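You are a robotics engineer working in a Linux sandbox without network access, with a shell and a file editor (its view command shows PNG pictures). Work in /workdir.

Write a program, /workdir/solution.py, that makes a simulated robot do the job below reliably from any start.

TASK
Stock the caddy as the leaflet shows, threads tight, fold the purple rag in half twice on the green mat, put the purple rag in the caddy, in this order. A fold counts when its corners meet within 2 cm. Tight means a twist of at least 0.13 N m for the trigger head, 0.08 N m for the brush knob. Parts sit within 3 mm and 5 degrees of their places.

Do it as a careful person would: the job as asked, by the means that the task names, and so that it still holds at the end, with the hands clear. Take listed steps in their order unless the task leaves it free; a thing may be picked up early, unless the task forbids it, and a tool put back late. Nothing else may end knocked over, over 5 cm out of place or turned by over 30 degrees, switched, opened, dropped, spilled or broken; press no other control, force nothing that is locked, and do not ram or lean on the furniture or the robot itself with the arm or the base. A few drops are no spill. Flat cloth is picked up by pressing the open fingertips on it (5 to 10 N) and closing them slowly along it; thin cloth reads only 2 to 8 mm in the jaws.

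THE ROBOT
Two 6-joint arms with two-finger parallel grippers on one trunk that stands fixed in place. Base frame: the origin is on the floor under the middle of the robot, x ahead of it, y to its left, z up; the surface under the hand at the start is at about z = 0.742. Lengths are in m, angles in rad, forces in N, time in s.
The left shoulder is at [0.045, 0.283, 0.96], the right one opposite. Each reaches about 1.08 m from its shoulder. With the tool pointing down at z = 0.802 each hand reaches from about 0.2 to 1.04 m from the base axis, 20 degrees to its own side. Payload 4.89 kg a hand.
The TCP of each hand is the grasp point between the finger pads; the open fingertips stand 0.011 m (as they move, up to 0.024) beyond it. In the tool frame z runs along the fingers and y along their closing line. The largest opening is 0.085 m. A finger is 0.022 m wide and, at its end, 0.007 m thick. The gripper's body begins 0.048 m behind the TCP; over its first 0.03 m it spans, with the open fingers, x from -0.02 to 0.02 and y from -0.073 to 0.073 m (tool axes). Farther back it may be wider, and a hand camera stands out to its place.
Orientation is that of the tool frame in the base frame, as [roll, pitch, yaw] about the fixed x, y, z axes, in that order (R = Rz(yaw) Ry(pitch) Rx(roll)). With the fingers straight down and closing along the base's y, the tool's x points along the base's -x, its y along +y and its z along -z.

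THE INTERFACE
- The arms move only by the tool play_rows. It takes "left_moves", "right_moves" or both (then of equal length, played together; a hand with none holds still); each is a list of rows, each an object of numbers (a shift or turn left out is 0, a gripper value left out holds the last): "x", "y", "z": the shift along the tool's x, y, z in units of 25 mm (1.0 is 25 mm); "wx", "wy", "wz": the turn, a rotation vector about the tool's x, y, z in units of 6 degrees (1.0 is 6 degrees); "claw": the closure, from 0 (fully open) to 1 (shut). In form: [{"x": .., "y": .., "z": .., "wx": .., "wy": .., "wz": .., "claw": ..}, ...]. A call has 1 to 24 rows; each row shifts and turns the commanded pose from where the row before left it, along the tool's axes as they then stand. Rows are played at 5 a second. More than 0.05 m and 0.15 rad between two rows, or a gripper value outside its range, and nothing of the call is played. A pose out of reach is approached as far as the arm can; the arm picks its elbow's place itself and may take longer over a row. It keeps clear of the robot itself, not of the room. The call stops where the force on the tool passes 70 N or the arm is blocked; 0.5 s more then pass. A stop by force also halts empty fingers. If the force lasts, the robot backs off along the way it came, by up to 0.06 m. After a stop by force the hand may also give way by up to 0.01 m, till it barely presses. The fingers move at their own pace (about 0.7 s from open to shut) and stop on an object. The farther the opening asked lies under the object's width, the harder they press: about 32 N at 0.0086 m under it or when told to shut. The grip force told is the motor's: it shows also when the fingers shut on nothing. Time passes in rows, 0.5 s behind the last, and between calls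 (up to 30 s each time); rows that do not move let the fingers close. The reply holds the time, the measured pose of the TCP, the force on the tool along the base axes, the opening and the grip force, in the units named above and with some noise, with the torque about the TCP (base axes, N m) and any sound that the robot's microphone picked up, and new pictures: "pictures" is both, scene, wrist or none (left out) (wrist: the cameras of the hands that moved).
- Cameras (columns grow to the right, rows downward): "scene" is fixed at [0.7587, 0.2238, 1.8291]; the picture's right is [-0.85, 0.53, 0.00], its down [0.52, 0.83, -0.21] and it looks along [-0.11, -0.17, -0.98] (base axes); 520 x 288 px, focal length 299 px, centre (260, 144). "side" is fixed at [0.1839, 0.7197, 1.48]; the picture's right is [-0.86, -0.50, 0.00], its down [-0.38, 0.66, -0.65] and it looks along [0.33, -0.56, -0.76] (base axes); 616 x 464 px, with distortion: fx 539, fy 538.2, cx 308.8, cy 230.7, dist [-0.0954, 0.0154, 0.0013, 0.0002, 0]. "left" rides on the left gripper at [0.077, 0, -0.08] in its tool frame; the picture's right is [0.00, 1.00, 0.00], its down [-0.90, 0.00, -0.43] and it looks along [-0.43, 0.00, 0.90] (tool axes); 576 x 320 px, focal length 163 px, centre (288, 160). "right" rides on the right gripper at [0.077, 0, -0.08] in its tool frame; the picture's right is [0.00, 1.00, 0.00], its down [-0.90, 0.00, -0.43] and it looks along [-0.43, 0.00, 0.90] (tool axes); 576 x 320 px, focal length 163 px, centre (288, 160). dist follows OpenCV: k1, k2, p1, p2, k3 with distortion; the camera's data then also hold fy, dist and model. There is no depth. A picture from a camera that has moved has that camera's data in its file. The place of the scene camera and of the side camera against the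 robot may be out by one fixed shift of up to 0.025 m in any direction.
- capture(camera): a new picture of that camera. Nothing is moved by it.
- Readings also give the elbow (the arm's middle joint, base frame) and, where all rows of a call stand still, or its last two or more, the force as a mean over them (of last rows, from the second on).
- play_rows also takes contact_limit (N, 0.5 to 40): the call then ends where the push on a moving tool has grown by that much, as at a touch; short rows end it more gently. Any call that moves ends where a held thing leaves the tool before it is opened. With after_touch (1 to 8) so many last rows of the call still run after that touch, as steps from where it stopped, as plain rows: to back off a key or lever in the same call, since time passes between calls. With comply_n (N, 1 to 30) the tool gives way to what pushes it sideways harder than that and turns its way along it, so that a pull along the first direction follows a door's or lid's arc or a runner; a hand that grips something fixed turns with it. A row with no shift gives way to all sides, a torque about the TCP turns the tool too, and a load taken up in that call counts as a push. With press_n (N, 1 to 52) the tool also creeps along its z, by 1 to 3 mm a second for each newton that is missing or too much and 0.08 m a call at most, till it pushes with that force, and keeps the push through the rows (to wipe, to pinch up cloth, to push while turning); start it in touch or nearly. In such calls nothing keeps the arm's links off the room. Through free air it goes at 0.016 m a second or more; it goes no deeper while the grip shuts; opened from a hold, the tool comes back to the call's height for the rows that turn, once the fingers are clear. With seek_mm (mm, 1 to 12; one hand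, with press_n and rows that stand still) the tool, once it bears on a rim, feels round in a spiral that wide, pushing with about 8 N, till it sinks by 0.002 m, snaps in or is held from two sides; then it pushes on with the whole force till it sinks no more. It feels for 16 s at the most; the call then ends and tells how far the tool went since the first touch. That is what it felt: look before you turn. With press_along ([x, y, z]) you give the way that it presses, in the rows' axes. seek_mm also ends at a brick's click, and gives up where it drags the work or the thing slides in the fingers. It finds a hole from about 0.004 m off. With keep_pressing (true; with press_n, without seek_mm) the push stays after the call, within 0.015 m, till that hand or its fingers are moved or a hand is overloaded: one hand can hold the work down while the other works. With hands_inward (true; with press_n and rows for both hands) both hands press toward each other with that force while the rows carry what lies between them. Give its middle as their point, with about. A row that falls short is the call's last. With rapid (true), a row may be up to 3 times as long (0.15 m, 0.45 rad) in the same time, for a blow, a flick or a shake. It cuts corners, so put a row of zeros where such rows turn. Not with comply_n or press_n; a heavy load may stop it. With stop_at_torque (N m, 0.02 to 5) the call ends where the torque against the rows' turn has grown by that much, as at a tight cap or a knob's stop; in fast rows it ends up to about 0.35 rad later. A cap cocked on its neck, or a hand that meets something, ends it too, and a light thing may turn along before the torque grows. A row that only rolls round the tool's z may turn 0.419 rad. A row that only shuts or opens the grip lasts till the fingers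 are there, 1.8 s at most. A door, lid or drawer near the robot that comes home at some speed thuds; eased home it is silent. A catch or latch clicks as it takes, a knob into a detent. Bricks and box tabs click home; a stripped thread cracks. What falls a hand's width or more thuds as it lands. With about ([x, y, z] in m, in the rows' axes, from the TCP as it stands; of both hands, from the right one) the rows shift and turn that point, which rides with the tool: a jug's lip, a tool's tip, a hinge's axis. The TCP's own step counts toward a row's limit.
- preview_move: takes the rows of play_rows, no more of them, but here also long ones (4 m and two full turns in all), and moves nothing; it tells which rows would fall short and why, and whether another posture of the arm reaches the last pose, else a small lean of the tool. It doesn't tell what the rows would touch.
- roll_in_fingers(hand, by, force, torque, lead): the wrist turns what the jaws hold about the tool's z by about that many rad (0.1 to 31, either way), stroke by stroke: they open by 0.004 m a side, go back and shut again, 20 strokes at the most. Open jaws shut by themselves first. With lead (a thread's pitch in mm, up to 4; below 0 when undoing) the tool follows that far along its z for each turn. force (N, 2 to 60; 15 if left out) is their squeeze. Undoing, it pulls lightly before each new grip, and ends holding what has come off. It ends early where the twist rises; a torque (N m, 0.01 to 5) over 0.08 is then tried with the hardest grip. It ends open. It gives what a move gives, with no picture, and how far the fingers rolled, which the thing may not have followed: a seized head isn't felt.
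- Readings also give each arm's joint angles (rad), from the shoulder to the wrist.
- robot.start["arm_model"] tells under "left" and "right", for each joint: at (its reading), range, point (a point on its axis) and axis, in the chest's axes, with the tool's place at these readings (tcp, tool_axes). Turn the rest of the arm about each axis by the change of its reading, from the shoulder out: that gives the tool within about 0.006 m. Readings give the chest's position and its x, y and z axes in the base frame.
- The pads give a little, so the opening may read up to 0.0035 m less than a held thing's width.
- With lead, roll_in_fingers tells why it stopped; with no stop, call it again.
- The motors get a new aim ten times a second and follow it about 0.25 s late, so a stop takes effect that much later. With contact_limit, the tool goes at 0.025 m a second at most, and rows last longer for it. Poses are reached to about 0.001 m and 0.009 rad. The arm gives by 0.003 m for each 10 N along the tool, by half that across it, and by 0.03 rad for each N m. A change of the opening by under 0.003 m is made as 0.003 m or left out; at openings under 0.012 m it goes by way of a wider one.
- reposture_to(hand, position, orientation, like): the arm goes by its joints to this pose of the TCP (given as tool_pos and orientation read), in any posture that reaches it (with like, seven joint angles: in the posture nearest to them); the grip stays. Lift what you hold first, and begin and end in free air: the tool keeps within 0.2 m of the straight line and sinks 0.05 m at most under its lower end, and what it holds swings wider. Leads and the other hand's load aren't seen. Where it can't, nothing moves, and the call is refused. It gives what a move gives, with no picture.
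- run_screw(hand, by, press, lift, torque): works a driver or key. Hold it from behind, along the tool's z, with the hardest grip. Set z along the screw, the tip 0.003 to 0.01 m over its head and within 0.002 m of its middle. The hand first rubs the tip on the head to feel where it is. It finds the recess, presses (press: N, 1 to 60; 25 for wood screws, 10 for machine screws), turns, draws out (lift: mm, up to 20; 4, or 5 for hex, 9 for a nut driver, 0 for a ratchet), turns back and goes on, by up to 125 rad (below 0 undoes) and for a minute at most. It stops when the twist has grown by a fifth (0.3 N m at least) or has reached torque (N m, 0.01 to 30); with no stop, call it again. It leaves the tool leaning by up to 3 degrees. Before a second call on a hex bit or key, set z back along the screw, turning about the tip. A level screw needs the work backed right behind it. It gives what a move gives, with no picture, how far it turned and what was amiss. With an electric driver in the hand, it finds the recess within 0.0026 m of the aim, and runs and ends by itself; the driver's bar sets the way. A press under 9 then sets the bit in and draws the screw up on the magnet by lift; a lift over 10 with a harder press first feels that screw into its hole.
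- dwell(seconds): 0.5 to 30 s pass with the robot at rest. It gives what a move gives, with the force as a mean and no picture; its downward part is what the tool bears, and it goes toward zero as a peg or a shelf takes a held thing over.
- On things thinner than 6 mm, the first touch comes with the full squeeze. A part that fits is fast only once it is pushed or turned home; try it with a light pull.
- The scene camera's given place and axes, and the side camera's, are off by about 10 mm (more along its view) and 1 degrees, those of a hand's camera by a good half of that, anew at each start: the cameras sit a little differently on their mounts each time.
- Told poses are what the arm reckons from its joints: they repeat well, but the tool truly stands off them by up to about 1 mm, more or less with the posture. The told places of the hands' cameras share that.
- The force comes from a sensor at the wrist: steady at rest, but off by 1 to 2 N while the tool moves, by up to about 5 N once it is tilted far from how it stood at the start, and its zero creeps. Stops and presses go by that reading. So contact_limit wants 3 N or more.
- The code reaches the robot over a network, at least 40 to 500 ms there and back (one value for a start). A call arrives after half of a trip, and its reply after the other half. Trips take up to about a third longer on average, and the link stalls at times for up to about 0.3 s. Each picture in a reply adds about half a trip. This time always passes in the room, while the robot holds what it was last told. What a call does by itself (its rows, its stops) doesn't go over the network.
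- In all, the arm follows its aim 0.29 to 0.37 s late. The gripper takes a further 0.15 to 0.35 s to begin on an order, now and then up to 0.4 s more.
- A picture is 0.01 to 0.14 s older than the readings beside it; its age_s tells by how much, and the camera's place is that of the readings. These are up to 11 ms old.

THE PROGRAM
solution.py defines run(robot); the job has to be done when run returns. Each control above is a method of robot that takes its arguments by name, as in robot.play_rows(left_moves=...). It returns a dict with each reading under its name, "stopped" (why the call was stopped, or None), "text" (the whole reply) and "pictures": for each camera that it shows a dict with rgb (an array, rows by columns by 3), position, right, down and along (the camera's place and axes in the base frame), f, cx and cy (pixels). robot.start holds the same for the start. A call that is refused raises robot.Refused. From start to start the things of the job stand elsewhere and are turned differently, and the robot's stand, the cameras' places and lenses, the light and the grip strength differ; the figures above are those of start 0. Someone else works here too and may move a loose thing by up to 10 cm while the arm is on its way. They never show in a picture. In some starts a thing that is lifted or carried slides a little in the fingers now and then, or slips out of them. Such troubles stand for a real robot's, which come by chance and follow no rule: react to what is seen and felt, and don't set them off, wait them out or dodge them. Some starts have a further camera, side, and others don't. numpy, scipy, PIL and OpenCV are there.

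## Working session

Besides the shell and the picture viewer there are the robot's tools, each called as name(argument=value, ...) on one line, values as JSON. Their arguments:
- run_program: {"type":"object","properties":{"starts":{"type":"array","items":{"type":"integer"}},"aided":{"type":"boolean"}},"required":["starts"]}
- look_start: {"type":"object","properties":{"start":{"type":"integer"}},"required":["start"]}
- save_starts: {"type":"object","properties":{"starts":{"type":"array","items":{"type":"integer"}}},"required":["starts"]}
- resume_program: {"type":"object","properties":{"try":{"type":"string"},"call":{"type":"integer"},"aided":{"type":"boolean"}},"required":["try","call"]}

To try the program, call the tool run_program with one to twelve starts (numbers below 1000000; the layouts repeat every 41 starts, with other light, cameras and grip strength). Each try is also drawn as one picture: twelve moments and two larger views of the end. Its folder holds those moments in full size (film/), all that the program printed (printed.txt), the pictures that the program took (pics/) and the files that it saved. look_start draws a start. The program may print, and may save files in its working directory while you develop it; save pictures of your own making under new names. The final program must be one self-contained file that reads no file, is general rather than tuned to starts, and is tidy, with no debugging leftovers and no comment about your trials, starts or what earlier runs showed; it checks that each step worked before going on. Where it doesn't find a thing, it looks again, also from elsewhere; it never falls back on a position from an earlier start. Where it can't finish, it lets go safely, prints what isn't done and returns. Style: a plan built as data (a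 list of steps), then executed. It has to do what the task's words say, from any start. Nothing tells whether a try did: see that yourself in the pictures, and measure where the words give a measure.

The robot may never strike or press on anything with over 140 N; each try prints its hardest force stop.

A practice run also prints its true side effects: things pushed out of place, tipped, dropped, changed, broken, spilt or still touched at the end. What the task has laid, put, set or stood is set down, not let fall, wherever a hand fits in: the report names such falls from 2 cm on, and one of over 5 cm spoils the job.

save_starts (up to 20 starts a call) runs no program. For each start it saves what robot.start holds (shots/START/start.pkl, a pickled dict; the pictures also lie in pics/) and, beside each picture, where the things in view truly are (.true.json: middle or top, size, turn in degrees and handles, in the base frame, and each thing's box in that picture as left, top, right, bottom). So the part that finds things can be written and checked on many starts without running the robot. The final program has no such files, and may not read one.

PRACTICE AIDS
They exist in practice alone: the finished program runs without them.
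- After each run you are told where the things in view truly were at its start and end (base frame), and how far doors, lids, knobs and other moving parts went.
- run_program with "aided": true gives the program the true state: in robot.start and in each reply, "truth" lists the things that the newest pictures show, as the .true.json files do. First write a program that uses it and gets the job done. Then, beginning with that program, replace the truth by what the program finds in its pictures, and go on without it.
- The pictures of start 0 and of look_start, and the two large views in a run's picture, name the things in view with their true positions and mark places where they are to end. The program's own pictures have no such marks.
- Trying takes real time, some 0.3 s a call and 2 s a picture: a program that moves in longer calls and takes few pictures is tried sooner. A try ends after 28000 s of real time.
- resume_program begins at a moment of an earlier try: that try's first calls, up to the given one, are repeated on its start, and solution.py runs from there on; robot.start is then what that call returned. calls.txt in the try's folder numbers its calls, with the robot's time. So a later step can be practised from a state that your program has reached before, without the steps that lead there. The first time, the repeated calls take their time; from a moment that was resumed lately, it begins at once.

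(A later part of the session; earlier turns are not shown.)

run_program(starts=[380,391,394,407,374,369,375,384,386,393,395,397], aided=true)

```text
start 380: the program ran to its end; ended at 1120 s after 425 calls; force stops 0; side effects: none; picture: runs/034_start380/film.png
truly, at the start (base frame, m): square bottle middle [0.813, -0.493, 0.806], turned -86.0 degrees; dip tube middle [0.6, 0.35, 0.814], turned -90.0 degrees; seat brush middle [0.6, -0.045, 0.765], turned -144.0 degrees; roller handle middle [0.879, 0.231, 0.818], turned -75.0 degrees; lint roll middle [0.667, -0.259, 0.78], turned 11.0 degrees; roll cover middle [0.777, -0.381, 0.78], turned 178.0 degrees; trigger head middle [0.959, 0.298, 0.755], turned 47.0 degrees; brush knob middle [0.69, -0.347, 0.755], turned 79.0 degrees; purple rag middle [0.738, -0.127, 0.758], its own corners [[0.705, -0.11, 0.744], [0.669, -0.193, 0.782], [0.705, -0.242, 0.744], [0.886, -0.075, 0.745]], 42% lying open; green mat top [0.7, -0.06, 0.742], turned 90.0 degrees; caddy top [0.717, 0.193, 0.747], turned -91.0 degrees; caddy middle [0.675, 0.193, 0.766], turned 89.0 degrees; red lead middle [0.619, -0.594, 0.743]; red plug middle [0.734, -0.571, 0.747], turned 90.0 degrees; vent cap middle [0.575, 0.505, 0.753], turned -90.0 degrees; tank lid middle [0.685, 0.48, 0.756], turned -90.0 degrees
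truly, at the end (base frame, m): square bottle middle [0.575, 0.142, 0.811], turned -94.0 degrees; dip tube middle [0.575, 0.142, 0.819], turned -98.0 degrees; seat brush middle [0.579, 0.212, 0.77], turned 85.0 degrees; roller handle middle [0.584, 0.277, 0.823], turned -75.0 degrees; lint roll middle [0.583, 0.276, 0.865], turned 75.0 degrees; roll cover middle [0.583, 0.277, 0.867], turned -131.0 degrees; trigger head middle [0.574, 0.124, 0.894], turned 87.0 degrees; brush knob middle [0.579, 0.212, 0.794], turned -17.0 degrees; purple rag middle [0.738, -0.127, 0.758], its own corners [[0.705, -0.11, 0.744], [0.669, -0.193, 0.782], [0.705, -0.242, 0.744], [0.886, -0.075, 0.745]], 42% lying open; green mat top [0.7, -0.06, 0.742], turned 90.0 degrees; caddy top [0.722, 0.198, 0.747], turned -94.0 degrees; vent cap middle [0.575, 0.505, 0.753], turned -90.0 degrees; motor cover middle [0.605, 0.685, 0.794], turned -90.0 degrees; foam filter middle [0.605, 0.595, 0.751], turned -90.0 degrees; red lead middle [0.619, -0.594, 0.743]; blue lead middle [0.619, -0.686, 0.743]
the job is done

start 391: the program ran to its end; ended at 1142 s after 452 calls; force stops 0; side effects: none; picture: runs/034_start391/film.png
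truly, at the start (base frame, m): square bottle middle [0.534, -0.23, 0.806], turned 107.0 degrees; dip tube middle [0.55, 0.5, 0.814], turned -90.0 degrees; seat brush middle [0.743, -0.266, 0.765], turned -177.0 degrees; roller handle middle [0.952, 0.567, 0.76], turned 98.0 degrees; lint roll middle [0.695, -0.341, 0.78], turned -89.0 degrees; roll cover middle [0.627, -0.288, 0.78], turned -121.0 degrees; trigger head middle [0.729, 0.564, 0.755], turned 177.0 degrees; brush knob middle [0.562, 0.067, 0.755], turned -99.0 degrees; purple rag middle [0.685, -0.008, 0.759], its own corners [[0.651, 0.009, 0.744], [0.609, -0.072, 0.782], [0.651, -0.122, 0.744], [0.815, 0.034, 0.744]], 41% lying open; green mat top [0.65, 0.09, 0.742], turned 90.0 degrees; caddy top [0.642, 0.32, 0.747], turned 66.0 degrees; caddy middle [0.681, 0.303, 0.766], turned -114.0 degrees; red plug middle [0.684, -0.421, 0.747], turned 90.0 degrees; red lead middle [0.569, -0.444, 0.743]; torch middle [0.874, -0.45, 0.883], turned -90.0 degrees; red plug middle [0.684, -0.467, 0.747], turned 90.0 degrees
truly, at the end (base frame, m): square bottle middle [0.799, 0.323, 0.811], turned 155.0 degrees; dip tube middle [0.799, 0.323, 0.819], turned -147.0 degrees; seat brush middle [0.771, 0.258, 0.77], turned -115.0 degrees; roller handle middle [0.744, 0.199, 0.823], turned 92.0 degrees; lint roll middle [0.743, 0.199, 0.865], turned -50.0 degrees; roll cover middle [0.743, 0.198, 0.867], turned -98.0 degrees; trigger head middle [0.806, 0.339, 0.894], turned -113.0 degrees; brush knob middle [0.771, 0.258, 0.794], turned -24.0 degrees; purple rag middle [0.685, -0.008, 0.759], its own corners [[0.651, 0.009, 0.744], [0.609, -0.072, 0.782], [0.651, -0.122, 0.744], [0.815, 0.034, 0.744]], 41%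 lying open; green mat top [0.65, 0.09, 0.742], turned 90.0 degrees; caddy top [0.642, 0.321, 0.747], turned 66.0 degrees; vent cap middle [0.525, 0.655, 0.753], turned -90.0 degrees; blue lead middle [0.569, -0.536, 0.743]; yellow lead middle [0.569, -0.628, 0.743]; red lead middle [0.569, -0.444, 0.743]; foam filter middle [0.555, 0.745, 0.751], turned -90.0 degrees
put in the brush: the brush slipped from the left hand
the job is done

start 394: the program ran to its end; ended at 1157 s after 407 calls; force stops 0; side effects: none; picture: runs/034_start394/film.png
truly, at the start (base frame, m): square bottle middle [0.787, -0.279, 0.806], turned 59.0 degrees; dip tube middle [0.6, 0.4, 0.814], turned -90.0 degrees; seat brush middle [0.587, -0.287, 0.765], turned -66.0 degrees; roller handle middle [0.954, 0.127, 0.796], turned 161.0 degrees; lint roll middle [0.548, -0.153, 0.78], turned -103.0 degrees; roll cover middle [0.636, -0.149, 0.78], turned -95.0 degrees; trigger head middle [0.673, 0.462, 0.755], turned 114.0 degrees; brush knob middle [0.623, -0.384, 0.755], turned 5.0 degrees; purple rag middle [0.761, -0.089, 0.758], its own corners [[0.727, -0.084, 0.744], [0.708, -0.19, 0.759], [0.748, -0.208, 0.744], [0.86, -0.049, 0.744]], 42% lying open; green mat top [0.7, -0.01, 0.742], turned 90.0 degrees; caddy top [0.706, 0.247, 0.747], turned 13.0 degrees; red plug middle [0.734, -0.521, 0.747], turned 90.0 degrees; red lead middle [0.619, -0.544, 0.743]; red plug middle [0.734, -0.567, 0.747], turned 90.0 degrees; caddy middle [0.716, 0.206, 0.766], turned -167.0 degrees; torch middle [0.924, -0.55, 0.883], turned -90.0 degrees
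truly, at the end (base frame, m): square bottle middle [0.8, 0.124, 0.811], turned 101.0 degrees; dip tube middle [0.8, 0.124, 0.819], turned -98.0 degrees; seat brush middle [0.731, 0.108, 0.77], turned -169.0 degrees; roller handle middle [0.667, 0.095, 0.823], turned -178.0 degrees; lint roll middle [0.667, 0.095, 0.865], turned -93.0 degrees; roll cover middle [0.668, 0.094, 0.867], turned -62.0 degrees; trigger head middle [0.817, 0.128, 0.894], turned -166.0 degrees; brush knob middle [0.731, 0.108, 0.794], turned 30.0 degrees; purple rag middle [0.761, -0.089, 0.758], its own corners [[0.727, -0.084, 0.744], [0.708, -0.19, 0.759], [0.748, -0.208, 0.744], [0.86, -0.049, 0.744]], 42% lying open; green mat top [0.7, -0.01, 0.742], turned 90.0 degrees; caddy top [0.705, 0.249, 0.747], turned 12.0 degrees; vent cap middle [0.575, 0.555, 0.753], turned -90.0 degrees; motor cover middle [0.605, 0.735, 0.794], turned -90.0 degrees; foam filter middle [0.605, 0.645, 0.751], turned -90.0 degrees; red lead middle [0.619, -0.544, 0.743]; blue lead middle [0.619, -0.636, 0.743]
the job is done

start 407: the program ran to its end; ended at 1424 s after 555 calls; force stops 0; side effects: ck rag is still touched; picture: runs/034_start407/film.png
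truly, at the start (base frame, m): square bottle middle [0.715, -0.427, 0.806], turned -53.0 degrees; dip tube middle [0.5, 0.35, 0.814], turned -90.0 degrees; seat brush middle [0.479, -0.185, 0.765], turned 20.0 degrees; roller handle middle [0.767, 0.379, 0.818], turned 129.0 degrees; lint roll middle [0.485, -0.097, 0.78], turned -147.0 degrees; roll cover middle [0.54, -0.445, 0.78], turned 160.0 degrees; trigger head middle [0.575, 0.435, 0.761], turned -13.0 degrees; purple rag middle [0.662, -0.156, 0.759], its own corners [[0.632, -0.144, 0.744], [0.57, -0.206, 0.777], [0.631, -0.275, 0.744], [0.791, -0.125, 0.744]], 41% lying open; green mat top [0.6, -0.06, 0.742], turned 90.0 degrees; caddy top [0.549, 0.118, 0.747], turned 115.0 degrees; caddy middle [0.587, 0.136, 0.766], turned -65.0 degrees; torch middle [0.824, -0.6, 0.883], turned -90.0 degrees; tank lid middle [0.585, 0.48, 0.756], turned -90.0 degrees; waste tank middle [0.71, 0.48, 0.79], turned -90.0 degrees; red plug middle [0.634, -0.571, 0.747], turned 90.0 degrees; vent cap middle [0.475, 0.505, 0.753], turned -90.0 degrees
truly, at the end (base frame, m): square bottle middle [0.649, 0.24, 0.811], turned 24.0 degrees; dip tube middle [0.649, 0.239, 0.819], turned -73.0 degrees; seat brush middle [0.679, 0.175, 0.77], turned 115.0 degrees; roller handle middle [0.707, 0.117, 0.823], turned 107.0 degrees; lint roll middle [0.706, 0.117, 0.865], turned -125.0 degrees; roll cover middle [0.706, 0.116, 0.867], turned -138.0 degrees; trigger head middle [0.642, 0.256, 0.894], turned -66.0 degrees; brush knob middle [0.679, 0.175, 0.794], turned 102.0 degrees; purple rag middle [0.507, -0.29, 0.759], its own corners [[0.615, -0.288, 0.744], [0.461, -0.318, 0.744], [0.47, -0.412, 0.744], [0.495, -0.312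, 0.749]], 31% lying open; green mat top [0.6, -0.06, 0.742], turned 90.0 degrees; caddy top [0.548, 0.119, 0.747], turned 115.0 degrees; red lead middle [0.519, -0.594, 0.743]; red plug middle [0.634, -0.571, 0.747], turned 90.0 degrees; red plug middle [0.634, -0.617, 0.747], turned 90.0 degrees; blue lead middle [0.519, -0.686, 0.743]; blue plug middle [0.634, -0.663, 0.747], turned 90.0 degrees
screw on the trigger head: the trigger head slipped from the left hand
screw on the brush knob: the brush knob is not to be found
oves, **options)["stopped"]
              ~~~~~~~~~^^^^^^^^^^^^^^^^^^^^^^^^^^^^^^^^^
  File "solution.py", line 2566, in logged
    if time.time()-D.t0>CAP or D.calls>2500: raise RuntimeError('dev cap')
                                             ^^^^^^^^^^^^^^^^^^^^^^^^^^^^^
RuntimeError: dev cap

start 374: the program ran to its end; ended at 287 s after 83 calls; force stops 0; side effects: ck bottle on the floor; ck brush on the floor; ck knob on the floor; ck roll on the floor; ck cover on the floor; picture: runs/034_start374/film.png
truly, at the start (base frame, m): square bottle middle [0.822, -0.472, 0.806], turned 113.0 degrees; dip tube middle [0.65, 0.3, 0.814], turned -90.0 degrees; seat brush middle [0.788, -0.351, 0.765], turned 158.0 degrees; roller handle middle [0.847, 0.196, 0.818], turned -89.0 degrees; lint roll middle [0.704, -0.45, 0.78], turned 83.0 degrees; roll cover middle [0.679, -0.285, 0.78], turned 37.0 degrees; trigger head middle [0.737, 0.3, 0.783], turned 0.0 degrees; brush knob middle [0.617, -0.114, 0.755], turned 151.0 degrees; purple rag middle [0.799, -0.168, 0.761], its own corners [[0.771, -0.162, 0.744], [0.736, -0.249, 0.78], [0.765, -0.275, 0.744], [0.914, -0.141, 0.744]], 37% lying open; green mat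 top [0.75, -0.11, 0.742], turned 90.0 degrees; caddy top [0.646, 0.044, 0.747], turned 90.0 degrees; caddy middle [0.688, 0.044, 0.766], turned -90.0 degrees; red lead middle [0.669, -0.644, 0.743]
truly, at the end (base frame, m): square bottle middle [0.465, -0.571, 0.025], turned 28.0 degrees; dip tube middle [0.65, 0.3, 0.814], turned -90.0 degrees; seat brush middle [0.214, -0.251, 0.018], turned 71.0 degrees; roller handle middle [0.847, 0.196, 0.818], turned -89.0 degrees; lint roll middle [0.4, -0.507, 0.038], turned 108.0 degrees; roll cover middle [0.452, -0.441, 0.023], turned 167.0 degrees; trigger head middle [0.737, 0.3, 0.783], turned 0.0 degrees; brush knob middle [0.398, 0.497, 0.013], turned 145.0 degrees; purple rag middle [0.802, -0.31, 0.748], its own corners [[0.786, -0.105, 0.75], [0.669, -0.324, 0.744], [0.921, -0.476, 0.753], [0.695, -0.378, 0.751]], 53% lying open; green mat top [0.75, -0.11, 0.742], turned 90.0 degrees; caddy top [0.646, 0.044, 0.747], turned 90.0 degrees; red plug middle [0.784, -0.621, 0.747], turned 90.0 degrees; torch middle [0.974, -0.65, 0.883], turned -90.0 degrees; red lead middle [0.669, -0.644, 0.743]; red plug middle [0.784, -0.667, 0.747], turned 90.0 degrees; caddy middle [0.688, 0.044, 0.766], turned -90.0 degrees
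 a=(*a[:-1],' '.join('%s tw%d lean%d c%.1f at %s'%(g.arm.side,math.degrees(g.twist),round(180-math.degrees(g.poses[0].tilt)),g.cost,g.poses[0].p[:2]) for g in a[-1]) if a[-1] else 'NONE')
                                                      ^^^^^
AttributeError: 'str' object has no attribute 'arm'

start 369: the program ran to its end; ended at 314 s after 128 calls; force stops 0; side effects: ck bottle on the floor; ck brush on the floor; ck knob on the floor; picture: runs/034_start369/film.png
truly, at the start (base frame, m): square bottle middle [0.778, -0.383, 0.806], turned 91.0 degrees; dip tube middle [0.5, 0.45, 0.814], turned -90.0 degrees; seat brush middle [0.528, -0.175, 0.765], turned 142.0 degrees; roller handle middle [0.628, 0.392, 0.818], turned 167.0 degrees; lint roll middle [0.482, -0.044, 0.78], turned 25.0 degrees; roll cover middle [0.648, -0.262, 0.78], turned -99.0 degrees; trigger head middle [0.778, 0.413, 0.775], turned 27.0 degrees; brush knob middle [0.545, -0.349, 0.755], turned 1.0 degrees; purple rag middle [0.649, -0.018, 0.761], its own corners [[0.621, -0.012, 0.744], [0.586, -0.099, 0.78], [0.615, -0.125, 0.744], [0.764, 0.009, 0.744]], 37% lying open; green mat top [0.6, 0.04, 0.742], turned 90.0 degrees; caddy top [0.522, 0.233, 0.747], turned 83.0 degrees; caddy middle [0.564, 0.228, 0.766], turned -97.0 degrees; red plug middle [0.634, -0.471, 0.747], turned 90.0 degrees; red lead middle [0.519, -0.494, 0.743]; torch middle [0.824, -0.5, 0.883], turned -90.0 degrees; red plug middle [0.634, -0.517, 0.747], turned 90.0 degrees
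truly, at the end (base frame, m): square bottle middle [-0.1, -0.514, 0.025], turned -53.0 degrees; dip tube middle [0.5, 0.45, 0.814], turned -90.0 degrees; seat brush middle [0.33, -0.498, 0.023], turned 143.0 degrees; roller handle middle [0.628, 0.392, 0.818], turned 167.0 degrees; lint roll middle [0.33, -0.499, 0.072], turned 15.0 degrees; roll cover middle [0.329, -0.499, 0.074], turned -105.0 degrees; trigger head middle [0.778, 0.413, 0.775], turned 27.0 degrees; brush knob middle [0.777, -1.061, 0.013], turned 12.0 degrees; purple rag middle [0.57, -0.107, 0.754], its own corners [[0.528, -0.041, 0.746], [0.495, -0.053, 0.752], [0.496, -0.039, 0.748], [0.495, -0.045, 0.744]], 25% lying open; green mat top [0.6, 0.04, 0.742], turned 90.0 degrees; caddy top [0.522, 0.233, 0.747], turned 83.0 degrees; caddy middle [0.564, 0.228, 0.766], turned -97.0 degrees; red plug middle [0.634, -0.471, 0.747], turned 90.0 degrees; red lead middle [0.519, -0.494, 0.743]; torch middle [0.824, -0.5, 0.883], turned -90.0 degrees; red plug middle [0.634, -0.517, 0.747], turned 90.0 degrees
 a=(*a[:-1],' '.join('%s tw%d lean%d c%.1f at %s'%(g.arm.side,math.degrees(g.twist),round(180-math.degrees(g.poses[0].tilt)),g.cost,g.poses[0].p[:2]) for g in a[-1]) if a[-1] else 'NONE')
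                                                      ^^^^^
AttributeError: 'str' object has no attribute 'arm'

start 375: the program ran to its end; ended at 532 s after 192 calls; force stops 0; side effects: ck bottle on the floor; ck brush on the floor; ck knob on the floor; ck roll on the floor; ck cover on the floor; picture: runs/034_start375/film.png
truly, at the start (base frame, m): square bottle middle [0.67, -0.42, 0.806], turned -103.0 degrees; dip tube middle [0.6, 0.4, 0.814], turned -90.0 degrees; seat brush middle [0.627, -0.14, 0.765], turned -81.0 degrees; roller handle middle [0.726, 0.38, 0.826], turned -172.0 degrees; lint roll middle [0.652, -0.249, 0.78], turned -98.0 degrees; roll cover middle [0.541, -0.173, 0.78], turned 13.0 degrees; trigger head middle [0.508, 0.398, 0.775], turned 66.0 degrees; brush knob middle [0.63, -0.311, 0.755], turned -101.0 degrees; purple rag middle [0.714, -0.023, 0.758], its own corners [[0.677, -0.017, 0.744], [0.658, -0.111, 0.78], [0.709, -0.138, 0.751], [0.825, 0.013, 0.744]], 41% lying open; green mat top [0.7, -0.01, 0.742], turned 90.0 degrees; caddy top [0.643, 0.235, 0.747], turned 90.0 degrees; red plug middle [0.734, -0.521, 0.747], turned 90.0 degrees; red lead middle [0.619, -0.544, 0.743]; caddy middle [0.685, 0.235, 0.766], turned -90.0 degrees; torch middle [0.924, -0.55, 0.883], turned -90.0 degrees; red plug middle [0.734, -0.567, 0.747], turned 90.0 degrees
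truly, at the end (base frame, m): square bottle middle [0.785, -0.303, 0.025], turned -61.0 degrees; dip tube middle [0.6, 0.4, 0.814], turned -90.0 degrees; seat brush middle [0.399, 0.502, 0.023], turned -89.0 degrees; roller handle middle [0.726, 0.38, 0.826], turned -172.0 degrees; lint roll middle [0.529, 0.647, 0.019], turned -37.0 degrees; roll cover middle [0.417, 0.351, 0.023], turned 137.0 degrees; trigger head middle [0.508, 0.398, 0.775], turned 66.0 degrees; brush knob middle [0.192, 0.203, 0.013], turned -41.0 degrees; purple rag middle [0.636, 0.238, 0.76], its own corners [[0.577, 0.173, 0.756], [0.577, 0.172, 0.765], [0.595, 0.159, 0.76], [0.584, 0.169, 0.751]], 26% lying open; green mat top [0.7, -0.01, 0.742], turned 90.0 degrees; caddy top [0.643, 0.235, 0.747], turned 90.0 degrees; caddy middle [0.685, 0.235, 0.766], turned -90.0 degrees; tank lid middle [0.685, 0.53, 0.756], turned -90.0 degrees; vent cap middle [0.575, 0.555, 0.753], turned -90.0 degrees; waste tank middle [0.81, 0.53, 0.79], turned -90.0 degrees; brush nozzle middle [0.795, 0.615, 0.791], turned 0.0 degrees
 a=(*a[:-1],' '.join('%s tw%d lean%d c%.1f at %s'%(g.arm.side,math.degrees(g.twist),round(180-math.degrees(g.poses[0].tilt)),g.cost,g.poses[0].p[:2]) for g in a[-1]) if a[-1] else 'NONE')
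                                                      ^^^^^
AttributeError: 'str' object has no attribute 'arm'

start 384: the program ran to its end; ended at 592 s after 194 calls; force stops 0; side effects: ck bottle on the floor; ck brush on the floor; ck knob on the floor; ck roll on the floor; ck cover on the floor; picture: runs/034_start384/film.png
truly, at the start (base frame, m): square bottle middle [0.568, -0.339, 0.806], turned 31.0 degrees; dip tube middle [0.55, 0.4, 0.814], turned -90.0 degrees; seat brush middle [0.568, -0.041, 0.765], turned 163.0 degrees; roller handle middle [0.836, 0.417, 0.818], turned 135.0 degrees; lint roll middle [0.486, -0.24, 0.78], turned -61.0 degrees; roll cover middle [0.627, -0.23, 0.78], turned 65.0 degrees; trigger head middle [0.841, 0.246, 0.775], turned -98.0 degrees; brush knob middle [0.602, -0.144, 0.755], turned -76.0 degrees; purple rag middle [0.699, -0.068, 0.761], its own corners [[0.671, -0.061, 0.744], [0.637, -0.148, 0.78], [0.666, -0.175, 0.744], [0.814, -0.041, 0.744]], 37% lying open; green mat top [0.65, -0.01, 0.742], turned 90.0 degrees; caddy top [0.577, 0.172, 0.747], turned 112.0 degrees; caddy middle [0.616, 0.188, 0.766], turned -68.0 degrees; torch middle [0.874, -0.55, 0.883], turned -90.0 degrees; red plug middle [0.684, -0.521, 0.747], turned 90.0 degrees; red plug middle [0.684, -0.567, 0.747], turned 90.0 degrees; radio middle [0.874, -0.64, 0.89], turned -90.0 degrees
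truly, at the end (base frame, m): square bottle middle [0.015, 0.405, 0.025], turned -68.0 degrees; dip tube middle [0.55, 0.4, 0.814], turned -90.0 degrees; seat brush middle [0.577, 0.561, 0.023], turned -19.0 degrees; roller handle middle [0.836, 0.417, 0.818], turned 135.0 degrees; lint roll middle [0.379, 0.502, 0.038], turned -24.0 degrees; roll cover middle [0.437, 0.459, 0.023], turned 54.0 degrees; trigger head middle [0.841, 0.246, 0.775], turned -98.0 degrees; brush knob middle [0.844, 0.207, 0.014], turned -136.0 degrees; purple rag middle [0.574, 0.172, 0.759], its own corners [[0.498, 0.189, 0.749], [0.48, 0.177, 0.754], [0.473, 0.192, 0.749], [0.481, 0.202, 0.749]], 26% lying open; green mat top [0.65, -0.01, 0.742], turned 90.0 degrees; caddy top [0.577, 0.172, 0.747], turned 112.0 degrees; caddy middle [0.616, 0.188, 0.766], turned -68.0 degrees; tank lid middle [0.635, 0.53, 0.756], turned -90.0 degrees; vent cap middle [0.525, 0.555, 0.753], turned -90.0 degrees; waste tank middle [0.76, 0.53, 0.79], turned -90.0 degrees; float middle [0.64, 0.615, 0.751], turned -90.0 degrees
truly, parts that move: light switch rocker turns from -7 (shut) to 7 (open) degrees: 7 at the start, 7 to 7 on the way, 7 at the end
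 a=(*a[:-1],' '.join('%s tw%d lean%d c%.1f at %s'%(g.arm.side,math.degrees(g.twist),round(180-math.degrees(g.poses[0].tilt)),g.cost,g.poses[0].p[:2]) for g in a[-1]) if a[-1] else 'NONE')
                                                      ^^^^^
AttributeError: 'str' object has no attribute 'arm'

start 386: the program ran to its end; ended at 488 s after 175 calls; force stops 0; side effects: ck bottle on the floor; ck knob on the floor; ck roll on the floor; picture: runs/034_start386/film.png
truly, at the start (base frame, m): square bottle middle [0.763, -0.344, 0.806], turned -87.0 degrees; dip tube middle [0.55, 0.4, 0.814], turned -90.0 degrees; seat brush middle [0.737, -0.251, 0.765], turned 0.0 degrees; roller handle middle [0.804, 0.313, 0.818], turned -19.0 degrees; lint roll middle [0.52, -0.149, 0.78], turned 26.0 degrees; roll cover middle [0.656, -0.251, 0.78], turned -47.0 degrees; trigger head middle [0.553, 0.311, 0.775], turned -41.0 degrees; brush knob middle [0.672, -0.32, 0.755], turned -12.0 degrees; purple rag middle [0.699, -0.068, 0.761], its own corners [[0.671, -0.062, 0.744], [0.636, -0.149, 0.78], [0.665, -0.175, 0.744], [0.814, -0.041, 0.744]], 37% lying open; green mat top [0.65, -0.01, 0.742], turned 90.0 degrees; caddy top [0.633, 0.139, 0.747], turned 92.0 degrees; caddy middle [0.675, 0.14, 0.766], turned -88.0 degrees; tank lid middle [0.635, 0.53, 0.756], turned -90.0 degrees; torch middle [0.874, -0.55, 0.883], turned -90.0 degrees; red plug middle [0.684, -0.521, 0.747], turned 90.0 degrees; waste tank middle [0.76, 0.53, 0.79], turned -90.0 degrees
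truly, at the end (base frame, m): square bottle middle [0.758, -0.728, 0.025], turned -103.0 degrees; dip tube middle [0.55, 0.4, 0.814], turned -90.0 degrees; seat brush middle [0.803, -0.268, 0.765], turned -2.0 degrees; roller handle middle [0.804, 0.313, 0.818], turned -19.0 degrees; lint roll middle [0.396, 0.561, 0.019], turned -15.0 degrees; roll cover middle [0.178, 0.038, 0.084], turned -129.0 degrees; trigger head middle [0.553, 0.311, 0.775], turned -41.0 degrees; brush knob middle [0.38, 0.492, 0.013], turned 2.0 degrees; purple rag middle [0.628, 0.142, 0.76], its own corners [[0.57, 0.206, 0.749], [0.562, 0.204, 0.76], [0.555, 0.189, 0.762], [0.597, 0.201, 0.749]], 25% lying open; green mat top [0.65, -0.01, 0.742], turned 90.0 degrees; caddy top [0.633, 0.139, 0.747], turned 92.0 degrees; caddy middle [0.675, 0.14, 0.766], turned -88.0 degrees; tank lid middle [0.635, 0.53, 0.756], turned -90.0 degrees; waste tank middle [0.76, 0.53, 0.79], turned -90.0 degrees; vent cap middle [0.525, 0.555, 0.753], turned -90.0 degrees; brush nozzle middle [0.745, 0.615, 0.791], turned 0.0 degrees
 a=(*a[:-1],' '.join('%s tw%d lean%d c%.1f at %s'%(g.arm.side,math.degrees(g.twist),round(180-math.degrees(g.poses[0].tilt)),g.cost,g.poses[0].p[:2]) for g in a[-1]) if a[-1] else 'NONE')
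                                                      ^^^^^
AttributeError: 'str' object has no attribute 'arm'

start 393: the program ran to its end; ended at 581 s after 197 calls; force stops 0; side effects: ck bottle on the floor; ck brush on the floor; ck knob on the floor; ck handle on the floor; ck roll on the floor; ck cover on the floor; picture: runs/034_start393/film.png
truly, at the start (base frame, m): square bottle middle [0.742, -0.209, 0.806], turned -69.0 degrees; dip tube middle [0.55, 0.4, 0.814], turned -90.0 degrees; seat brush middle [0.534, -0.296, 0.765], turned -61.0 degrees; roller handle middle [0.615, 0.021, 0.818], turned 147.0 degrees; lint roll middle [0.62, -0.301, 0.78], turned -96.0 degrees; roll cover middle [0.493, -0.402, 0.78], turned 135.0 degrees; trigger head middle [0.485, 0.413, 0.775], turned -84.0 degrees; brush knob middle [0.5, -0.028, 0.755], turned 99.0 degrees; purple rag middle [0.686, -0.11, 0.758], its own corners [[0.658, -0.093, 0.744], [0.612, -0.177, 0.781], [0.63, -0.218, 0.76], [0.841, -0.069, 0.745]], 42% lying open; green mat top [0.65, -0.01, 0.742], turned 90.0 degrees; caddy top [0.593, 0.235, 0.747], turned 90.0 degrees; caddy middle [0.635, 0.235, 0.766], turned -90.0 degrees; red plug middle [0.684, -0.521, 0.747], turned 90.0 degrees; torch middle [0.874, -0.55, 0.883], turned -90.0 degrees; red lead middle [0.569, -0.544, 0.743]
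truly, at the end (base frame, m): square bottle middle [-0.08, 0.665, 0.025], turned -108.0 degrees; dip tube middle [0.55, 0.4, 0.814], turned -90.0 degrees; seat brush middle [0.375, 0.503, 0.023], turned -57.0 degrees; roller handle middle [0.845, 0.41, 0.02], turned 122.0 degrees; lint roll middle [0.429, -0.275, 0.019], turned 168.0 degrees; roll cover middle [-0.098, 0.369, 0.023], turned 110.0 degrees; trigger head middle [0.485, 0.413, 0.775], turned -84.0 degrees; brush knob middle [1.12, 0.348, 0.014], turned -100.0 degrees; purple rag middle [0.593, 0.236, 0.762], its own corners [[0.53, 0.173, 0.781], [0.529, 0.178, 0.784], [0.544, 0.167, 0.796], [0.543, 0.175, 0.749]], 24% lying open; green mat top [0.65, -0.01, 0.742], turned 90.0 degrees; caddy top [0.593, 0.235, 0.747], turned 90.0 degrees; caddy middle [0.635, 0.235, 0.766], turned -90.0 degrees; tank lid middle [0.635, 0.53, 0.756], turned -90.0 degrees; vent cap middle [0.525, 0.555, 0.753], turned -90.0 degrees; waste tank middle [0.76, 0.53, 0.79], turned -90.0 degrees; brush nozzle middle [0.745, 0.615, 0.791], turned 0.0 degrees
 a=(*a[:-1],' '.join('%s tw%d lean%d c%.1f at %s'%(g.arm.side,math.degrees(g.twist),round(180-math.degrees(g.poses[0].tilt)),g.cost,g.poses[0].p[:2]) for g in a[-1]) if a[-1] else 'NONE')
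                                                      ^^^^^
AttributeError: 'str' object has no attribute 'arm'

start 395: the program ran to its end; ended at 340 s after 113 calls; force stops 0; side effects: ck bottle on the floor; ck head on the floor; ck knob on the floor; ck roll on the floor; ck cover on the floor; picture: runs/034_start395/film.png
truly, at the start (base frame, m): square bottle middle [0.785, -0.372, 0.806], turned 179.0 degrees; dip tube middle [0.55, 0.3, 0.814], turned -90.0 degrees; seat brush middle [0.5, -0.109, 0.765], turned -25.0 degrees; roller handle middle [0.477, 0.3, 0.818], turned 167.0 degrees; lint roll middle [0.677, -0.382, 0.78], turned 93.0 degrees; roll cover middle [0.536, -0.289, 0.78], turned -131.0 degrees; trigger head middle [0.614, -0.064, 0.775], turned 145.0 degrees; brush knob middle [0.609, -0.445, 0.755], turned -35.0 degrees; purple rag middle [0.699, -0.168, 0.761], its own corners [[0.671, -0.161, 0.744], [0.637, -0.248, 0.78], [0.666, -0.275, 0.744], [0.814, -0.141, 0.744]], 37% lying open; green mat top [0.65, -0.11, 0.742], turned 90.0 degrees; caddy top [0.593, 0.135, 0.747], turned 90.0 degrees; caddy middle [0.635, 0.135, 0.766], turned -90.0 degrees; red lead middle [0.569, -0.644, 0.743]; red plug middle [0.684, -0.621, 0.747], turned 90.0 degrees; red plug middle [0.684, -0.667, 0.747], turned 90.0 degrees; tank lid middle [0.635, 0.43, 0.756], turned -90.0 degrees
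truly, at the end (base frame, m): square bottle middle [0.658, -0.578, 0.025], turned -133.0 degrees; dip tube middle [0.55, 0.3, 0.814], turned -90.0 degrees; seat brush middle [0.475, -0.084, 0.765], turned -43.0 degrees; roller handle middle [0.477, 0.3, 0.818], turned 167.0 degrees; lint roll middle [0.297, -0.329, 0.019], turned 24.0 degrees; roll cover middle [0.382, 0.501, 0.038], turned -129.0 degrees; trigger head middle [0.264, 0.151, 0.015], turned 131.0 degrees; brush knob middle [0.352, -0.371, 0.013], turned 59.0 degrees; purple rag middle [0.575, -0.221, 0.746], its own corners [[0.504, -0.084, 0.744], [0.508, -0.358, 0.744], [0.513, -0.364, 0.754], [0.5, -0.09, 0.757]], 52% lying open; green mat top [0.65, -0.11, 0.742], turned 90.0 degrees; caddy top [0.593, 0.135, 0.747], turned 90.0 degrees; caddy middle [0.635, 0.135, 0.766], turned -90.0 degrees; red plug middle [0.684, -0.621, 0.747], turned 90.0 degrees; red lead middle [0.569, -0.644, 0.743]; red plug middle [0.684, -0.667, 0.747], turned 90.0 degrees; torch middle [0.874, -0.65, 0.883], turned -90.0 degrees
fold the rag the first time: the corners don't meet
 a=(*a[:-1],' '.join('%s tw%d lean%d c%.1f at %s'%(g.arm.side,math.degrees(g.twist),round(180-math.degrees(g.poses[0].tilt)),g.cost,g.poses[0].p[:2]) for g in a[-1]) if a[-1] else 'NONE')
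                                                      ^^^^^
AttributeError: 'str' object has no attribute 'arm'

start 397: the program ran to its end; ended at 401 s after 147 calls; force stops 0; side effects: ck bottle on the floor; ck brush on the floor; ck knob on the floor; ck roll on the floor; ck cover on the floor; picture: runs/034_start397/film.png
truly, at the start (base frame, m): square bottle middle [0.761, -0.216, 0.806], turned -77.0 degrees; dip tube middle [0.6, 0.5, 0.814], turned -90.0 degrees; seat brush middle [0.578, -0.165, 0.765], turned 169.0 degrees; roller handle middle [0.886, 0.388, 0.818], turned -173.0 degrees; lint roll middle [0.599, 0.104, 0.78], turned 159.0 degrees; roll cover middle [0.553, -0.007, 0.78], turned -69.0 degrees; trigger head middle [0.864, 0.529, 0.775], turned -41.0 degrees; brush knob middle [0.856, -0.11, 0.755], turned -131.0 degrees; purple rag middle [0.738, 0.053, 0.758], its own corners [[0.707, 0.074, 0.744], [0.651, 0.0, 0.781], [0.689, -0.059, 0.744], [0.886, 0.095, 0.744]], 41% lying open; green mat top [0.7, 0.09, 0.742], turned 90.0 degrees; caddy top [0.643, 0.335, 0.747], turned 90.0 degrees; caddy middle [0.685, 0.335, 0.766], turned -90.0 degrees; tank lid middle [0.685, 0.63, 0.756], turned -90.0 degrees; vent cap middle [0.575, 0.655, 0.753], turned -90.0 degrees; red lead middle [0.619, -0.444, 0.743]; waste tank middle [0.81, 0.63, 0.79], turned -90.0 degrees
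truly, at the end (base frame, m): square bottle middle [0.516, 0.909, 0.025], turned -176.0 degrees; dip tube middle [0.6, 0.5, 0.814], turned -90.0 degrees; seat brush middle [0.396, 0.499, 0.023], turned 169.0 degrees; roller handle middle [0.886, 0.388, 0.818], turned -173.0 degrees; lint roll middle [0.463, 0.491, 0.019], turned 78.0 degrees; roll cover middle [0.241, 0.584, 0.023], turned -106.0 degrees; trigger head middle [0.864, 0.529, 0.775], turned -41.0 degrees; brush knob middle [0.458, 0.653, 0.014], turned -170.0 degrees; purple rag middle [0.603, -0.003, 0.755], its own corners [[0.573, 0.057, 0.744], [0.538, 0.05, 0.77], [0.538, 0.063, 0.763], [0.545, 0.064, 0.751]], 25% lying open; green mat top [0.7, 0.09, 0.742], turned 90.0 degrees; caddy top [0.643, 0.335, 0.747], turned 90.0 degrees; caddy middle [0.685, 0.335, 0.766], turned -90.0 degrees; red plug middle [0.734, -0.421, 0.747], turned 90.0 degrees; red lead middle [0.619, -0.444, 0.743]
truly, parts that move: light switch rocker turns from -7 (shut) to 7 (open) degrees: 7 at the start, 7 to 7 on the way, 7 at the end
 a=(*a[:-1],' '.join('%s tw%d lean%d c%.1f at %s'%(g.arm.side,math.degrees(g.twist),round(180-math.degrees(g.poses[0].tilt)),g.cost,g.poses[0].p[:2]) for g in a[-1]) if a[-1] else 'NONE')
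                                                      ^^^^^
AttributeError: 'str' object has no attribute 'arm'
```

```bash
cd /workdir; for r in 369 375 384 386 393 395 397 374; do echo "-- $r"; grep -h "TRIAL\|STOWED\|TROUBLE" runs/034_start$r/dev.txt | cut -c1-230; done
```

```text
-- 369
 311 #122 v30 TRIAL f70i60 l w 10.4 10.1 | before 14 hang 34 after 35/36 [2, 4, 6, 10] off -14 -1 span [152. 147. 142. 138.] | 4,-2 1,4 -5,-7 > 33,-2 31,3 33,-10
-- 375
 415 #143 v32 TRIAL f78i40 l w 11.2 10.4 | before 16 hang 42 after 22/22 [6, 7, 12, 13] off -3 -0 span [153. 150. 142. 139.] | -10,-2 -15,2 -4,-8 > -10,0 -13,1 0,-15
 449 #159 v37 TRIAL f70i60 l w 12.3 12.0 | before 22 hang 26 after 25/25 [5, 6, 10, 11] off 4 2 span [152. 154. 141. 139.] | -10,0 -13,1 0,-15 > -10,-3 -12,-1 3,-20
 524 #189 v48 STOWED f70i40 before 25 after 23/23 [9, 14, 18, 23] [  0. -48.]
 524 #189 v48 TROUBLE the rag doesn't lie folded in the caddy
-- 384
 403 #126 v30 TRIAL f70i60 l w 9.5 8.5 | before 11 hang 30 after 17/20 [2, 8, 10, 17] off -6 7 span [151. 150. 138. 138.] | 4,0 6,0 0,-8 > 4,7 7,2 9,-8
 442 #142 v35 TRIAL e78i40 l w 13.2 12.7 | before 17 hang 54 after 23/27 [2, 8, 11, 17] off -3 2 span [140. 134. 154. 149.] | 5,6 7,1 8,-9 > 5,0 9,-4 13,-18
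 482 #158 v40 TRIAL f70i40 l w 10.5 9.5 | before 23 hang 21 after 23/29 [2, 2, 12, 28] off -7 2 span [148. 153. 121. 134.] | 5,1 10,-2 16,-15 > 1,19 9,21 8,10
 584 #191 v50 STOWED f70i40 before 23 after 25/26 [7, 7, 7, 12] [  1. -46.]
-- 386
 407 #142 v32 TRIAL f78i40 l w 13.2 12.5 | before 15 hang 27 after 24/29 [2, 5, 15, 18] off -7 1 span [153. 146. 133. 137.] | 6,-4 0,0 7,-13 > 17,1 16,6 23,-6
 480 #172 v43 STOWED f70i40 before 24 after 44/46 [7, 7, 18, 20] [ -3. -49.]
 480 #172 v43 TROUBLE the rag doesn't lie folded in the caddy
-- 393
 456 #148 v32 TRIAL f78i40 l w 14.4 14.4 | before 17 hang 38 after 22/23 [5, 5, 10, 14] off -2 1 span [152. 159. 139. 142.] | -14,-1 -12,-1 -7,-14 > -20,2 -22,1 -8,-15
 492 #164 v37 TRIAL f70i60 l w 14.4 14.7 | before 22 hang 27 after 28/41 [2, 16, 19, 41] off 4 3 span [155. 153. 136. 143.] | 20,-2 -1,-1 11,-18 > 16,-16 -6,0 5,-15
 572 #194 v48 STOWED f70i40 before 28 after 19/48 [7, 39, 42, 54] [  2. -44.]
 572 #194 v48 TROUBLE the rag doesn't lie folded in the caddy
-- 395
 338 #110 v21 TROUBLE the corners don't meet
-- 397
 358 #125 v30 TRIAL e78i40 l w 14.0 13.2 | before 13 hang 59 after 15/23 [2, 6, 11, 20] off -2 2 span [138. 128. 148. 148.] | 3,-3 1,1 -3,-10 > 2,1 5,-1 5,-13
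 395 #141 v35 TRIAL f70i40 l w 12.4 11.2 | before 15 hang 39 after 36/44 [2, 9, 21, 28] off -6 2 span [146. 140. 136. 134.] | 2,1 5,-1 5,-13 > 27,7 34,6 35,-6
-- 374
```

```bash
cd /workdir; for r in 380 391 394 407; do echo "-- $r"; grep -h "=====\|TROUBLE\|OFFSET\|seek\|peck\|END" runs/034_start$r/dev.txt | cut -c1-330 | awk '/peck/{p=p" "$6; next} {if(p){print "     pecks"p; p=""} print}' | sed 's/=====//' | cut -c1-260 | head -44; done
```

```text
-- 380
   0 #0 v-1  look over the bench
  26 #16 v9  put in the bottle
     pecks 30.9 -0.3
 120 #44 v17  put in the dip tube
     pecks -0.3
 186 #70 v25  screw on the trigger head
 310 #115 v38 OFFSET 323
     pecks 14.1 13.6
 339 #123 v38      seek left 13.8 at [-5.2  0.6] [ 0.1 -0.4  7.2] None ['the left tool went since the first touch: [0.0004, -0.0056, 0.0016]']
     pecks 13.7 13.6 13.9
 370 #133 v38      seek left 11.7 at [-4.7  3.7] [ 0.2 -1.3  7.5] None ['the left tool went since the first touch: [-0.0004, -0.0048, -0.0009]']
     pecks 13.5 13.8 6.1
 402 #143 v38      seek left -2.1 at [ 5.9 -0.3] [-3.3 -4.4  9.4] None ['the left tool went since the first touch: [0.0015, 0.0054, -0.0001]']
 496 #184 v41  put in the brush
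 544 #201 v46 OFFSET 343
     pecks 21.0 14.4
 562 #209 v46      seek left 0.8 at [-0.8 -4.6] [-1.  -1.4  1. ] stopped in row 3 (left hand): it sank and bears again, or is held from two sides; the commanded pose is now the measured one ['the left tool went since the first touch: [-0.0034, 0.0015, -0.0133]
 576 #217 v49  screw on the brush knob
 618 #233 v54 OFFSET 3
     pecks 4.9 5.0
 646 #241 v54      seek left -0.7 at [-6.2  1.4] [0.5 0.5 0.7] stopped in row 3 (right hand): it sank and bears again, or is held from two sides; the commanded pose is now the measured one ['the right tool went since the first touch: [-0.0019, 0.0051, -0.0055]
 894 #340 v57  put in the roller handle
     pecks 40.1 -0.7
 962 #367 v65  put in the lint roll
     pecks -0.5
1040 #395 v73  put in the roll cover
1082 #410 v78 OFFSET 63
     pecks 71.7 -0.4
1120 #425 v81 END real 1679 cpu 162
-- 391
   0 #0 v-1  look over the bench
  24 #16 v9  put in the bottle
     pecks 0.1
 119 #44 v17  put in the dip tube
     pecks -0.5
 178 #69 v25  screw on the trigger head
 321 #120 v38 OFFSET 323
     pecks 14.6 7.3
 338 #128 v38      seek left -0.9 at [-2.1 -1.4] [-0.2  0.2  1.1] stopped in row 3 (left hand): it sank and bears again, or is held from two sides; the commanded pose is now the measured one ['the left tool went since the first touch: [-0.0002, 0.0007, -0.0079
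 429 #168 v41  put in the brush
 507 #198 v49 TROUBLE the brush slipped from the left hand
 507 #198 v49  put in the brush
     pecks 14.1 0.2
 605 #243 v67  screw on the brush knob
 638 #256 v72 OFFSET 318
     pecks 5.0 4.9
 656 #264 v72      seek left -0.7 at [-0.6  3.8] [-0.7  0.   0.5] stopped in row 3 (left hand): it sank and bears again, or is held from two sides; the commanded pose is now the measured one ['the left tool went since the first touch: [-0.0028, 0.0024, -0.0056
 891 #356 v75  put in the roller handle
     pecks 40.8 1.1
 994 #398 v87  put in the lint roll
     pecks -0.1
1066 #424 v95  put in the roll cover
1110 #439 v100 OFFSET 208
     pecks -0.1
1142 #452 v103 END real 1597 cpu 177
-- 394
   0 #0 v-1  look over the bench
  26 #16 v9  put in the bottle
     pecks 32.0 0.0
 121 #44 v17  put in the dip tube
     pecks -0.7
 190 #70 v25  screw on the trigger head
 421 #142 v45 OFFSET 205
     pecks -1.9
 514 #180 v48  put in the brush
 562 #196 v53 OFFSET 226
     pecks 15.2 15.0
 579 #204 v53      seek left 0.1 at [3.4 1.9] [ 1.1 -0.6  0.7] stopped in row 3 (right hand): it sank and bears again, or is held from two sides; the commanded pose is now the measured one ['the right tool went since the first touch: [0.0012, 0.0016, -0.0148]'
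 596 #212 v56  screw on the brush knob
 635 #225 v61 OFFSET 246
     pecks 3.3
 883 #310 v64  put in the roller handle
     pecks -0.5
1000 #352 v76  put in the lint roll
     pecks -0.2
1070 #377 v84  put in the roll cover
1109 #390 v89 OFFSET 136
     pecks 73.1 72.2
1133 #398 v89      seek left -3.2 at [2.8 0.9] [ 1.3 -1.   8.1] None ['the right tool went since the first touch: [0.0005, 0.0007, -0.0742]']
1157 #407 v92 END real 1636 cpu 202
-- 407
   0 #0 v-1  look over the bench
  25 #16 v9  put in the bottle
     pecks 31.7 -0.1
 117 #45 v17  put in the dip tube
     pecks -0.0
 185 #72 v25  screw on the trigger head
 328 #120 v37 TROUBLE the trigger head slipped from the left hand
 328 #120 v37  screw on the trigger head
     pecks -1.8
 547 #212 v59  put in the brush
     pecks 13.2
 660 #260 v77  screw on the brush knob
 748 #308 v107 TROUBLE the brush knob is not to be found
 748 #308 v107  screw on the brush knob
     pecks -0.8
1141 #458 v137  put in the roller handle
     pecks -0.4
1207 #483 v145  put in the lint roll
     pecks 5.4
1283 #508 v153  put in the roll cover
     pecks -0.4
1352 #534 v161  spread the rag on the mat
1424 #555 v167 END real 2016 cpu 248
```

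```bash
cd /workdir; grep -h "END real" runs/034_*/dev.txt | tr '\n' ';'; echo; grep -h "=====" runs/034_start384/dev.txt | cut -c1-60; for r in $(ls runs | cut -c1-3 | sort -u | tail -14); do echo -n "$r: "; cat runs/${r}_*/dev.txt 2>/dev/null | grep TRIAL | awk '{print $5}' | sort | uniq -c | awk '{printf "%s(%s) ",$2,$1}'; echo; done; ls dev; cat tools/t51.py | head -20
```

```text
 314 #128 v34 END real 832 cpu 89; 286 #83 v17 END real 800 cpu 118; 531 #192 v50 END real 1213 cpu 112;1120 #425 v81 END real 1679 cpu 162; 590 #194 v52 END real 1313 cpu 105; 488 #175 v45 END real 1293 cpu 109;1142 #452 v103 END real 1597 cpu 177; 580 #197 v50 END real 1271 cpu 119;1157 #407 v92 END real 1636 cpu 202; 340 #113 v23 END real 907 cpu 108; 400 #147 v39 END real 973 cpu 98;1424 #555 v167 END real 2016 cpu 248;
   0 #0 v-1 ===== look over the bench
  31 #16 v9 ===== clear
 183 #51 v9 ===== spread the rag on the mat
 249 #70 v13 ===== fold the rag the first time
 301 #88 v19 ===== fold the rag the second time
 482 #158 v40 ===== put the rag in the caddy f70i40
 584 #191 v50 ===== spread the rag on the mat
021: 
022: 
023: 
024: 
025: 
026: 
027: 
028: 10(125) 20(115) 
029: A(3) AR(1) B(2) BR(2) C(3) D(3) E(4) 
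030: 
031: V26(7) V30(4) V35(3) 
032: 
033: 
034: e78i40(2) f70i40(2) f70i60(4) f78i40(3) 
aid.py
armmodel.py
base0.py
c1.py
c2.py
c3.py
c4.py
c5.py
cl.py
e1.py
e10.py
e2.py
e3.py
e4.py
e5.py
e6.py
e7.py
e8.py
e9.py
wrap.py
x1.py
x2.py
x3.py
x4.py
x5.py
# close-ups of the open corners: run:view ...
exec(open('tools/rv.py').read().split("if __name__")[0])
ims=[]
for a in sys.argv[2:]:
    run,ids=a.split(':'); ids=[int(i) for i in ids.split(',')]; b,V=rlog(run,ids)
    for i in ids:
        v=V[i]; t=v.truth['purple rag']; C=np.array(t['own_corners']); c=C.mean(0)*0.6+0.4*np.array(t['centre']); near=norm(c-v.pose.p)<0.25; h=(90,75) if near else (54,45); sc=1.8 if near else 3
        if near: c=C.mean(0)
        im=overlay(v,[],c,h,sc); U=(v.project(C)-v.project(c)+h)*sc
        for j,u in enumerate(U): u=tuple(int(k) for k in u); cv2.circle(im,u,3,(255,255,0),1); cv2.putText(im,str(j),u,0,.4,(255,255,0))
        ims.append(label(cv2.resize(im,(324,270)),'%s %d z%s'%(run[-3:],i,((C[:,2]-TABLE)*1000).round().astype(int))))
save(ims,int(sys.argv[1]))
```

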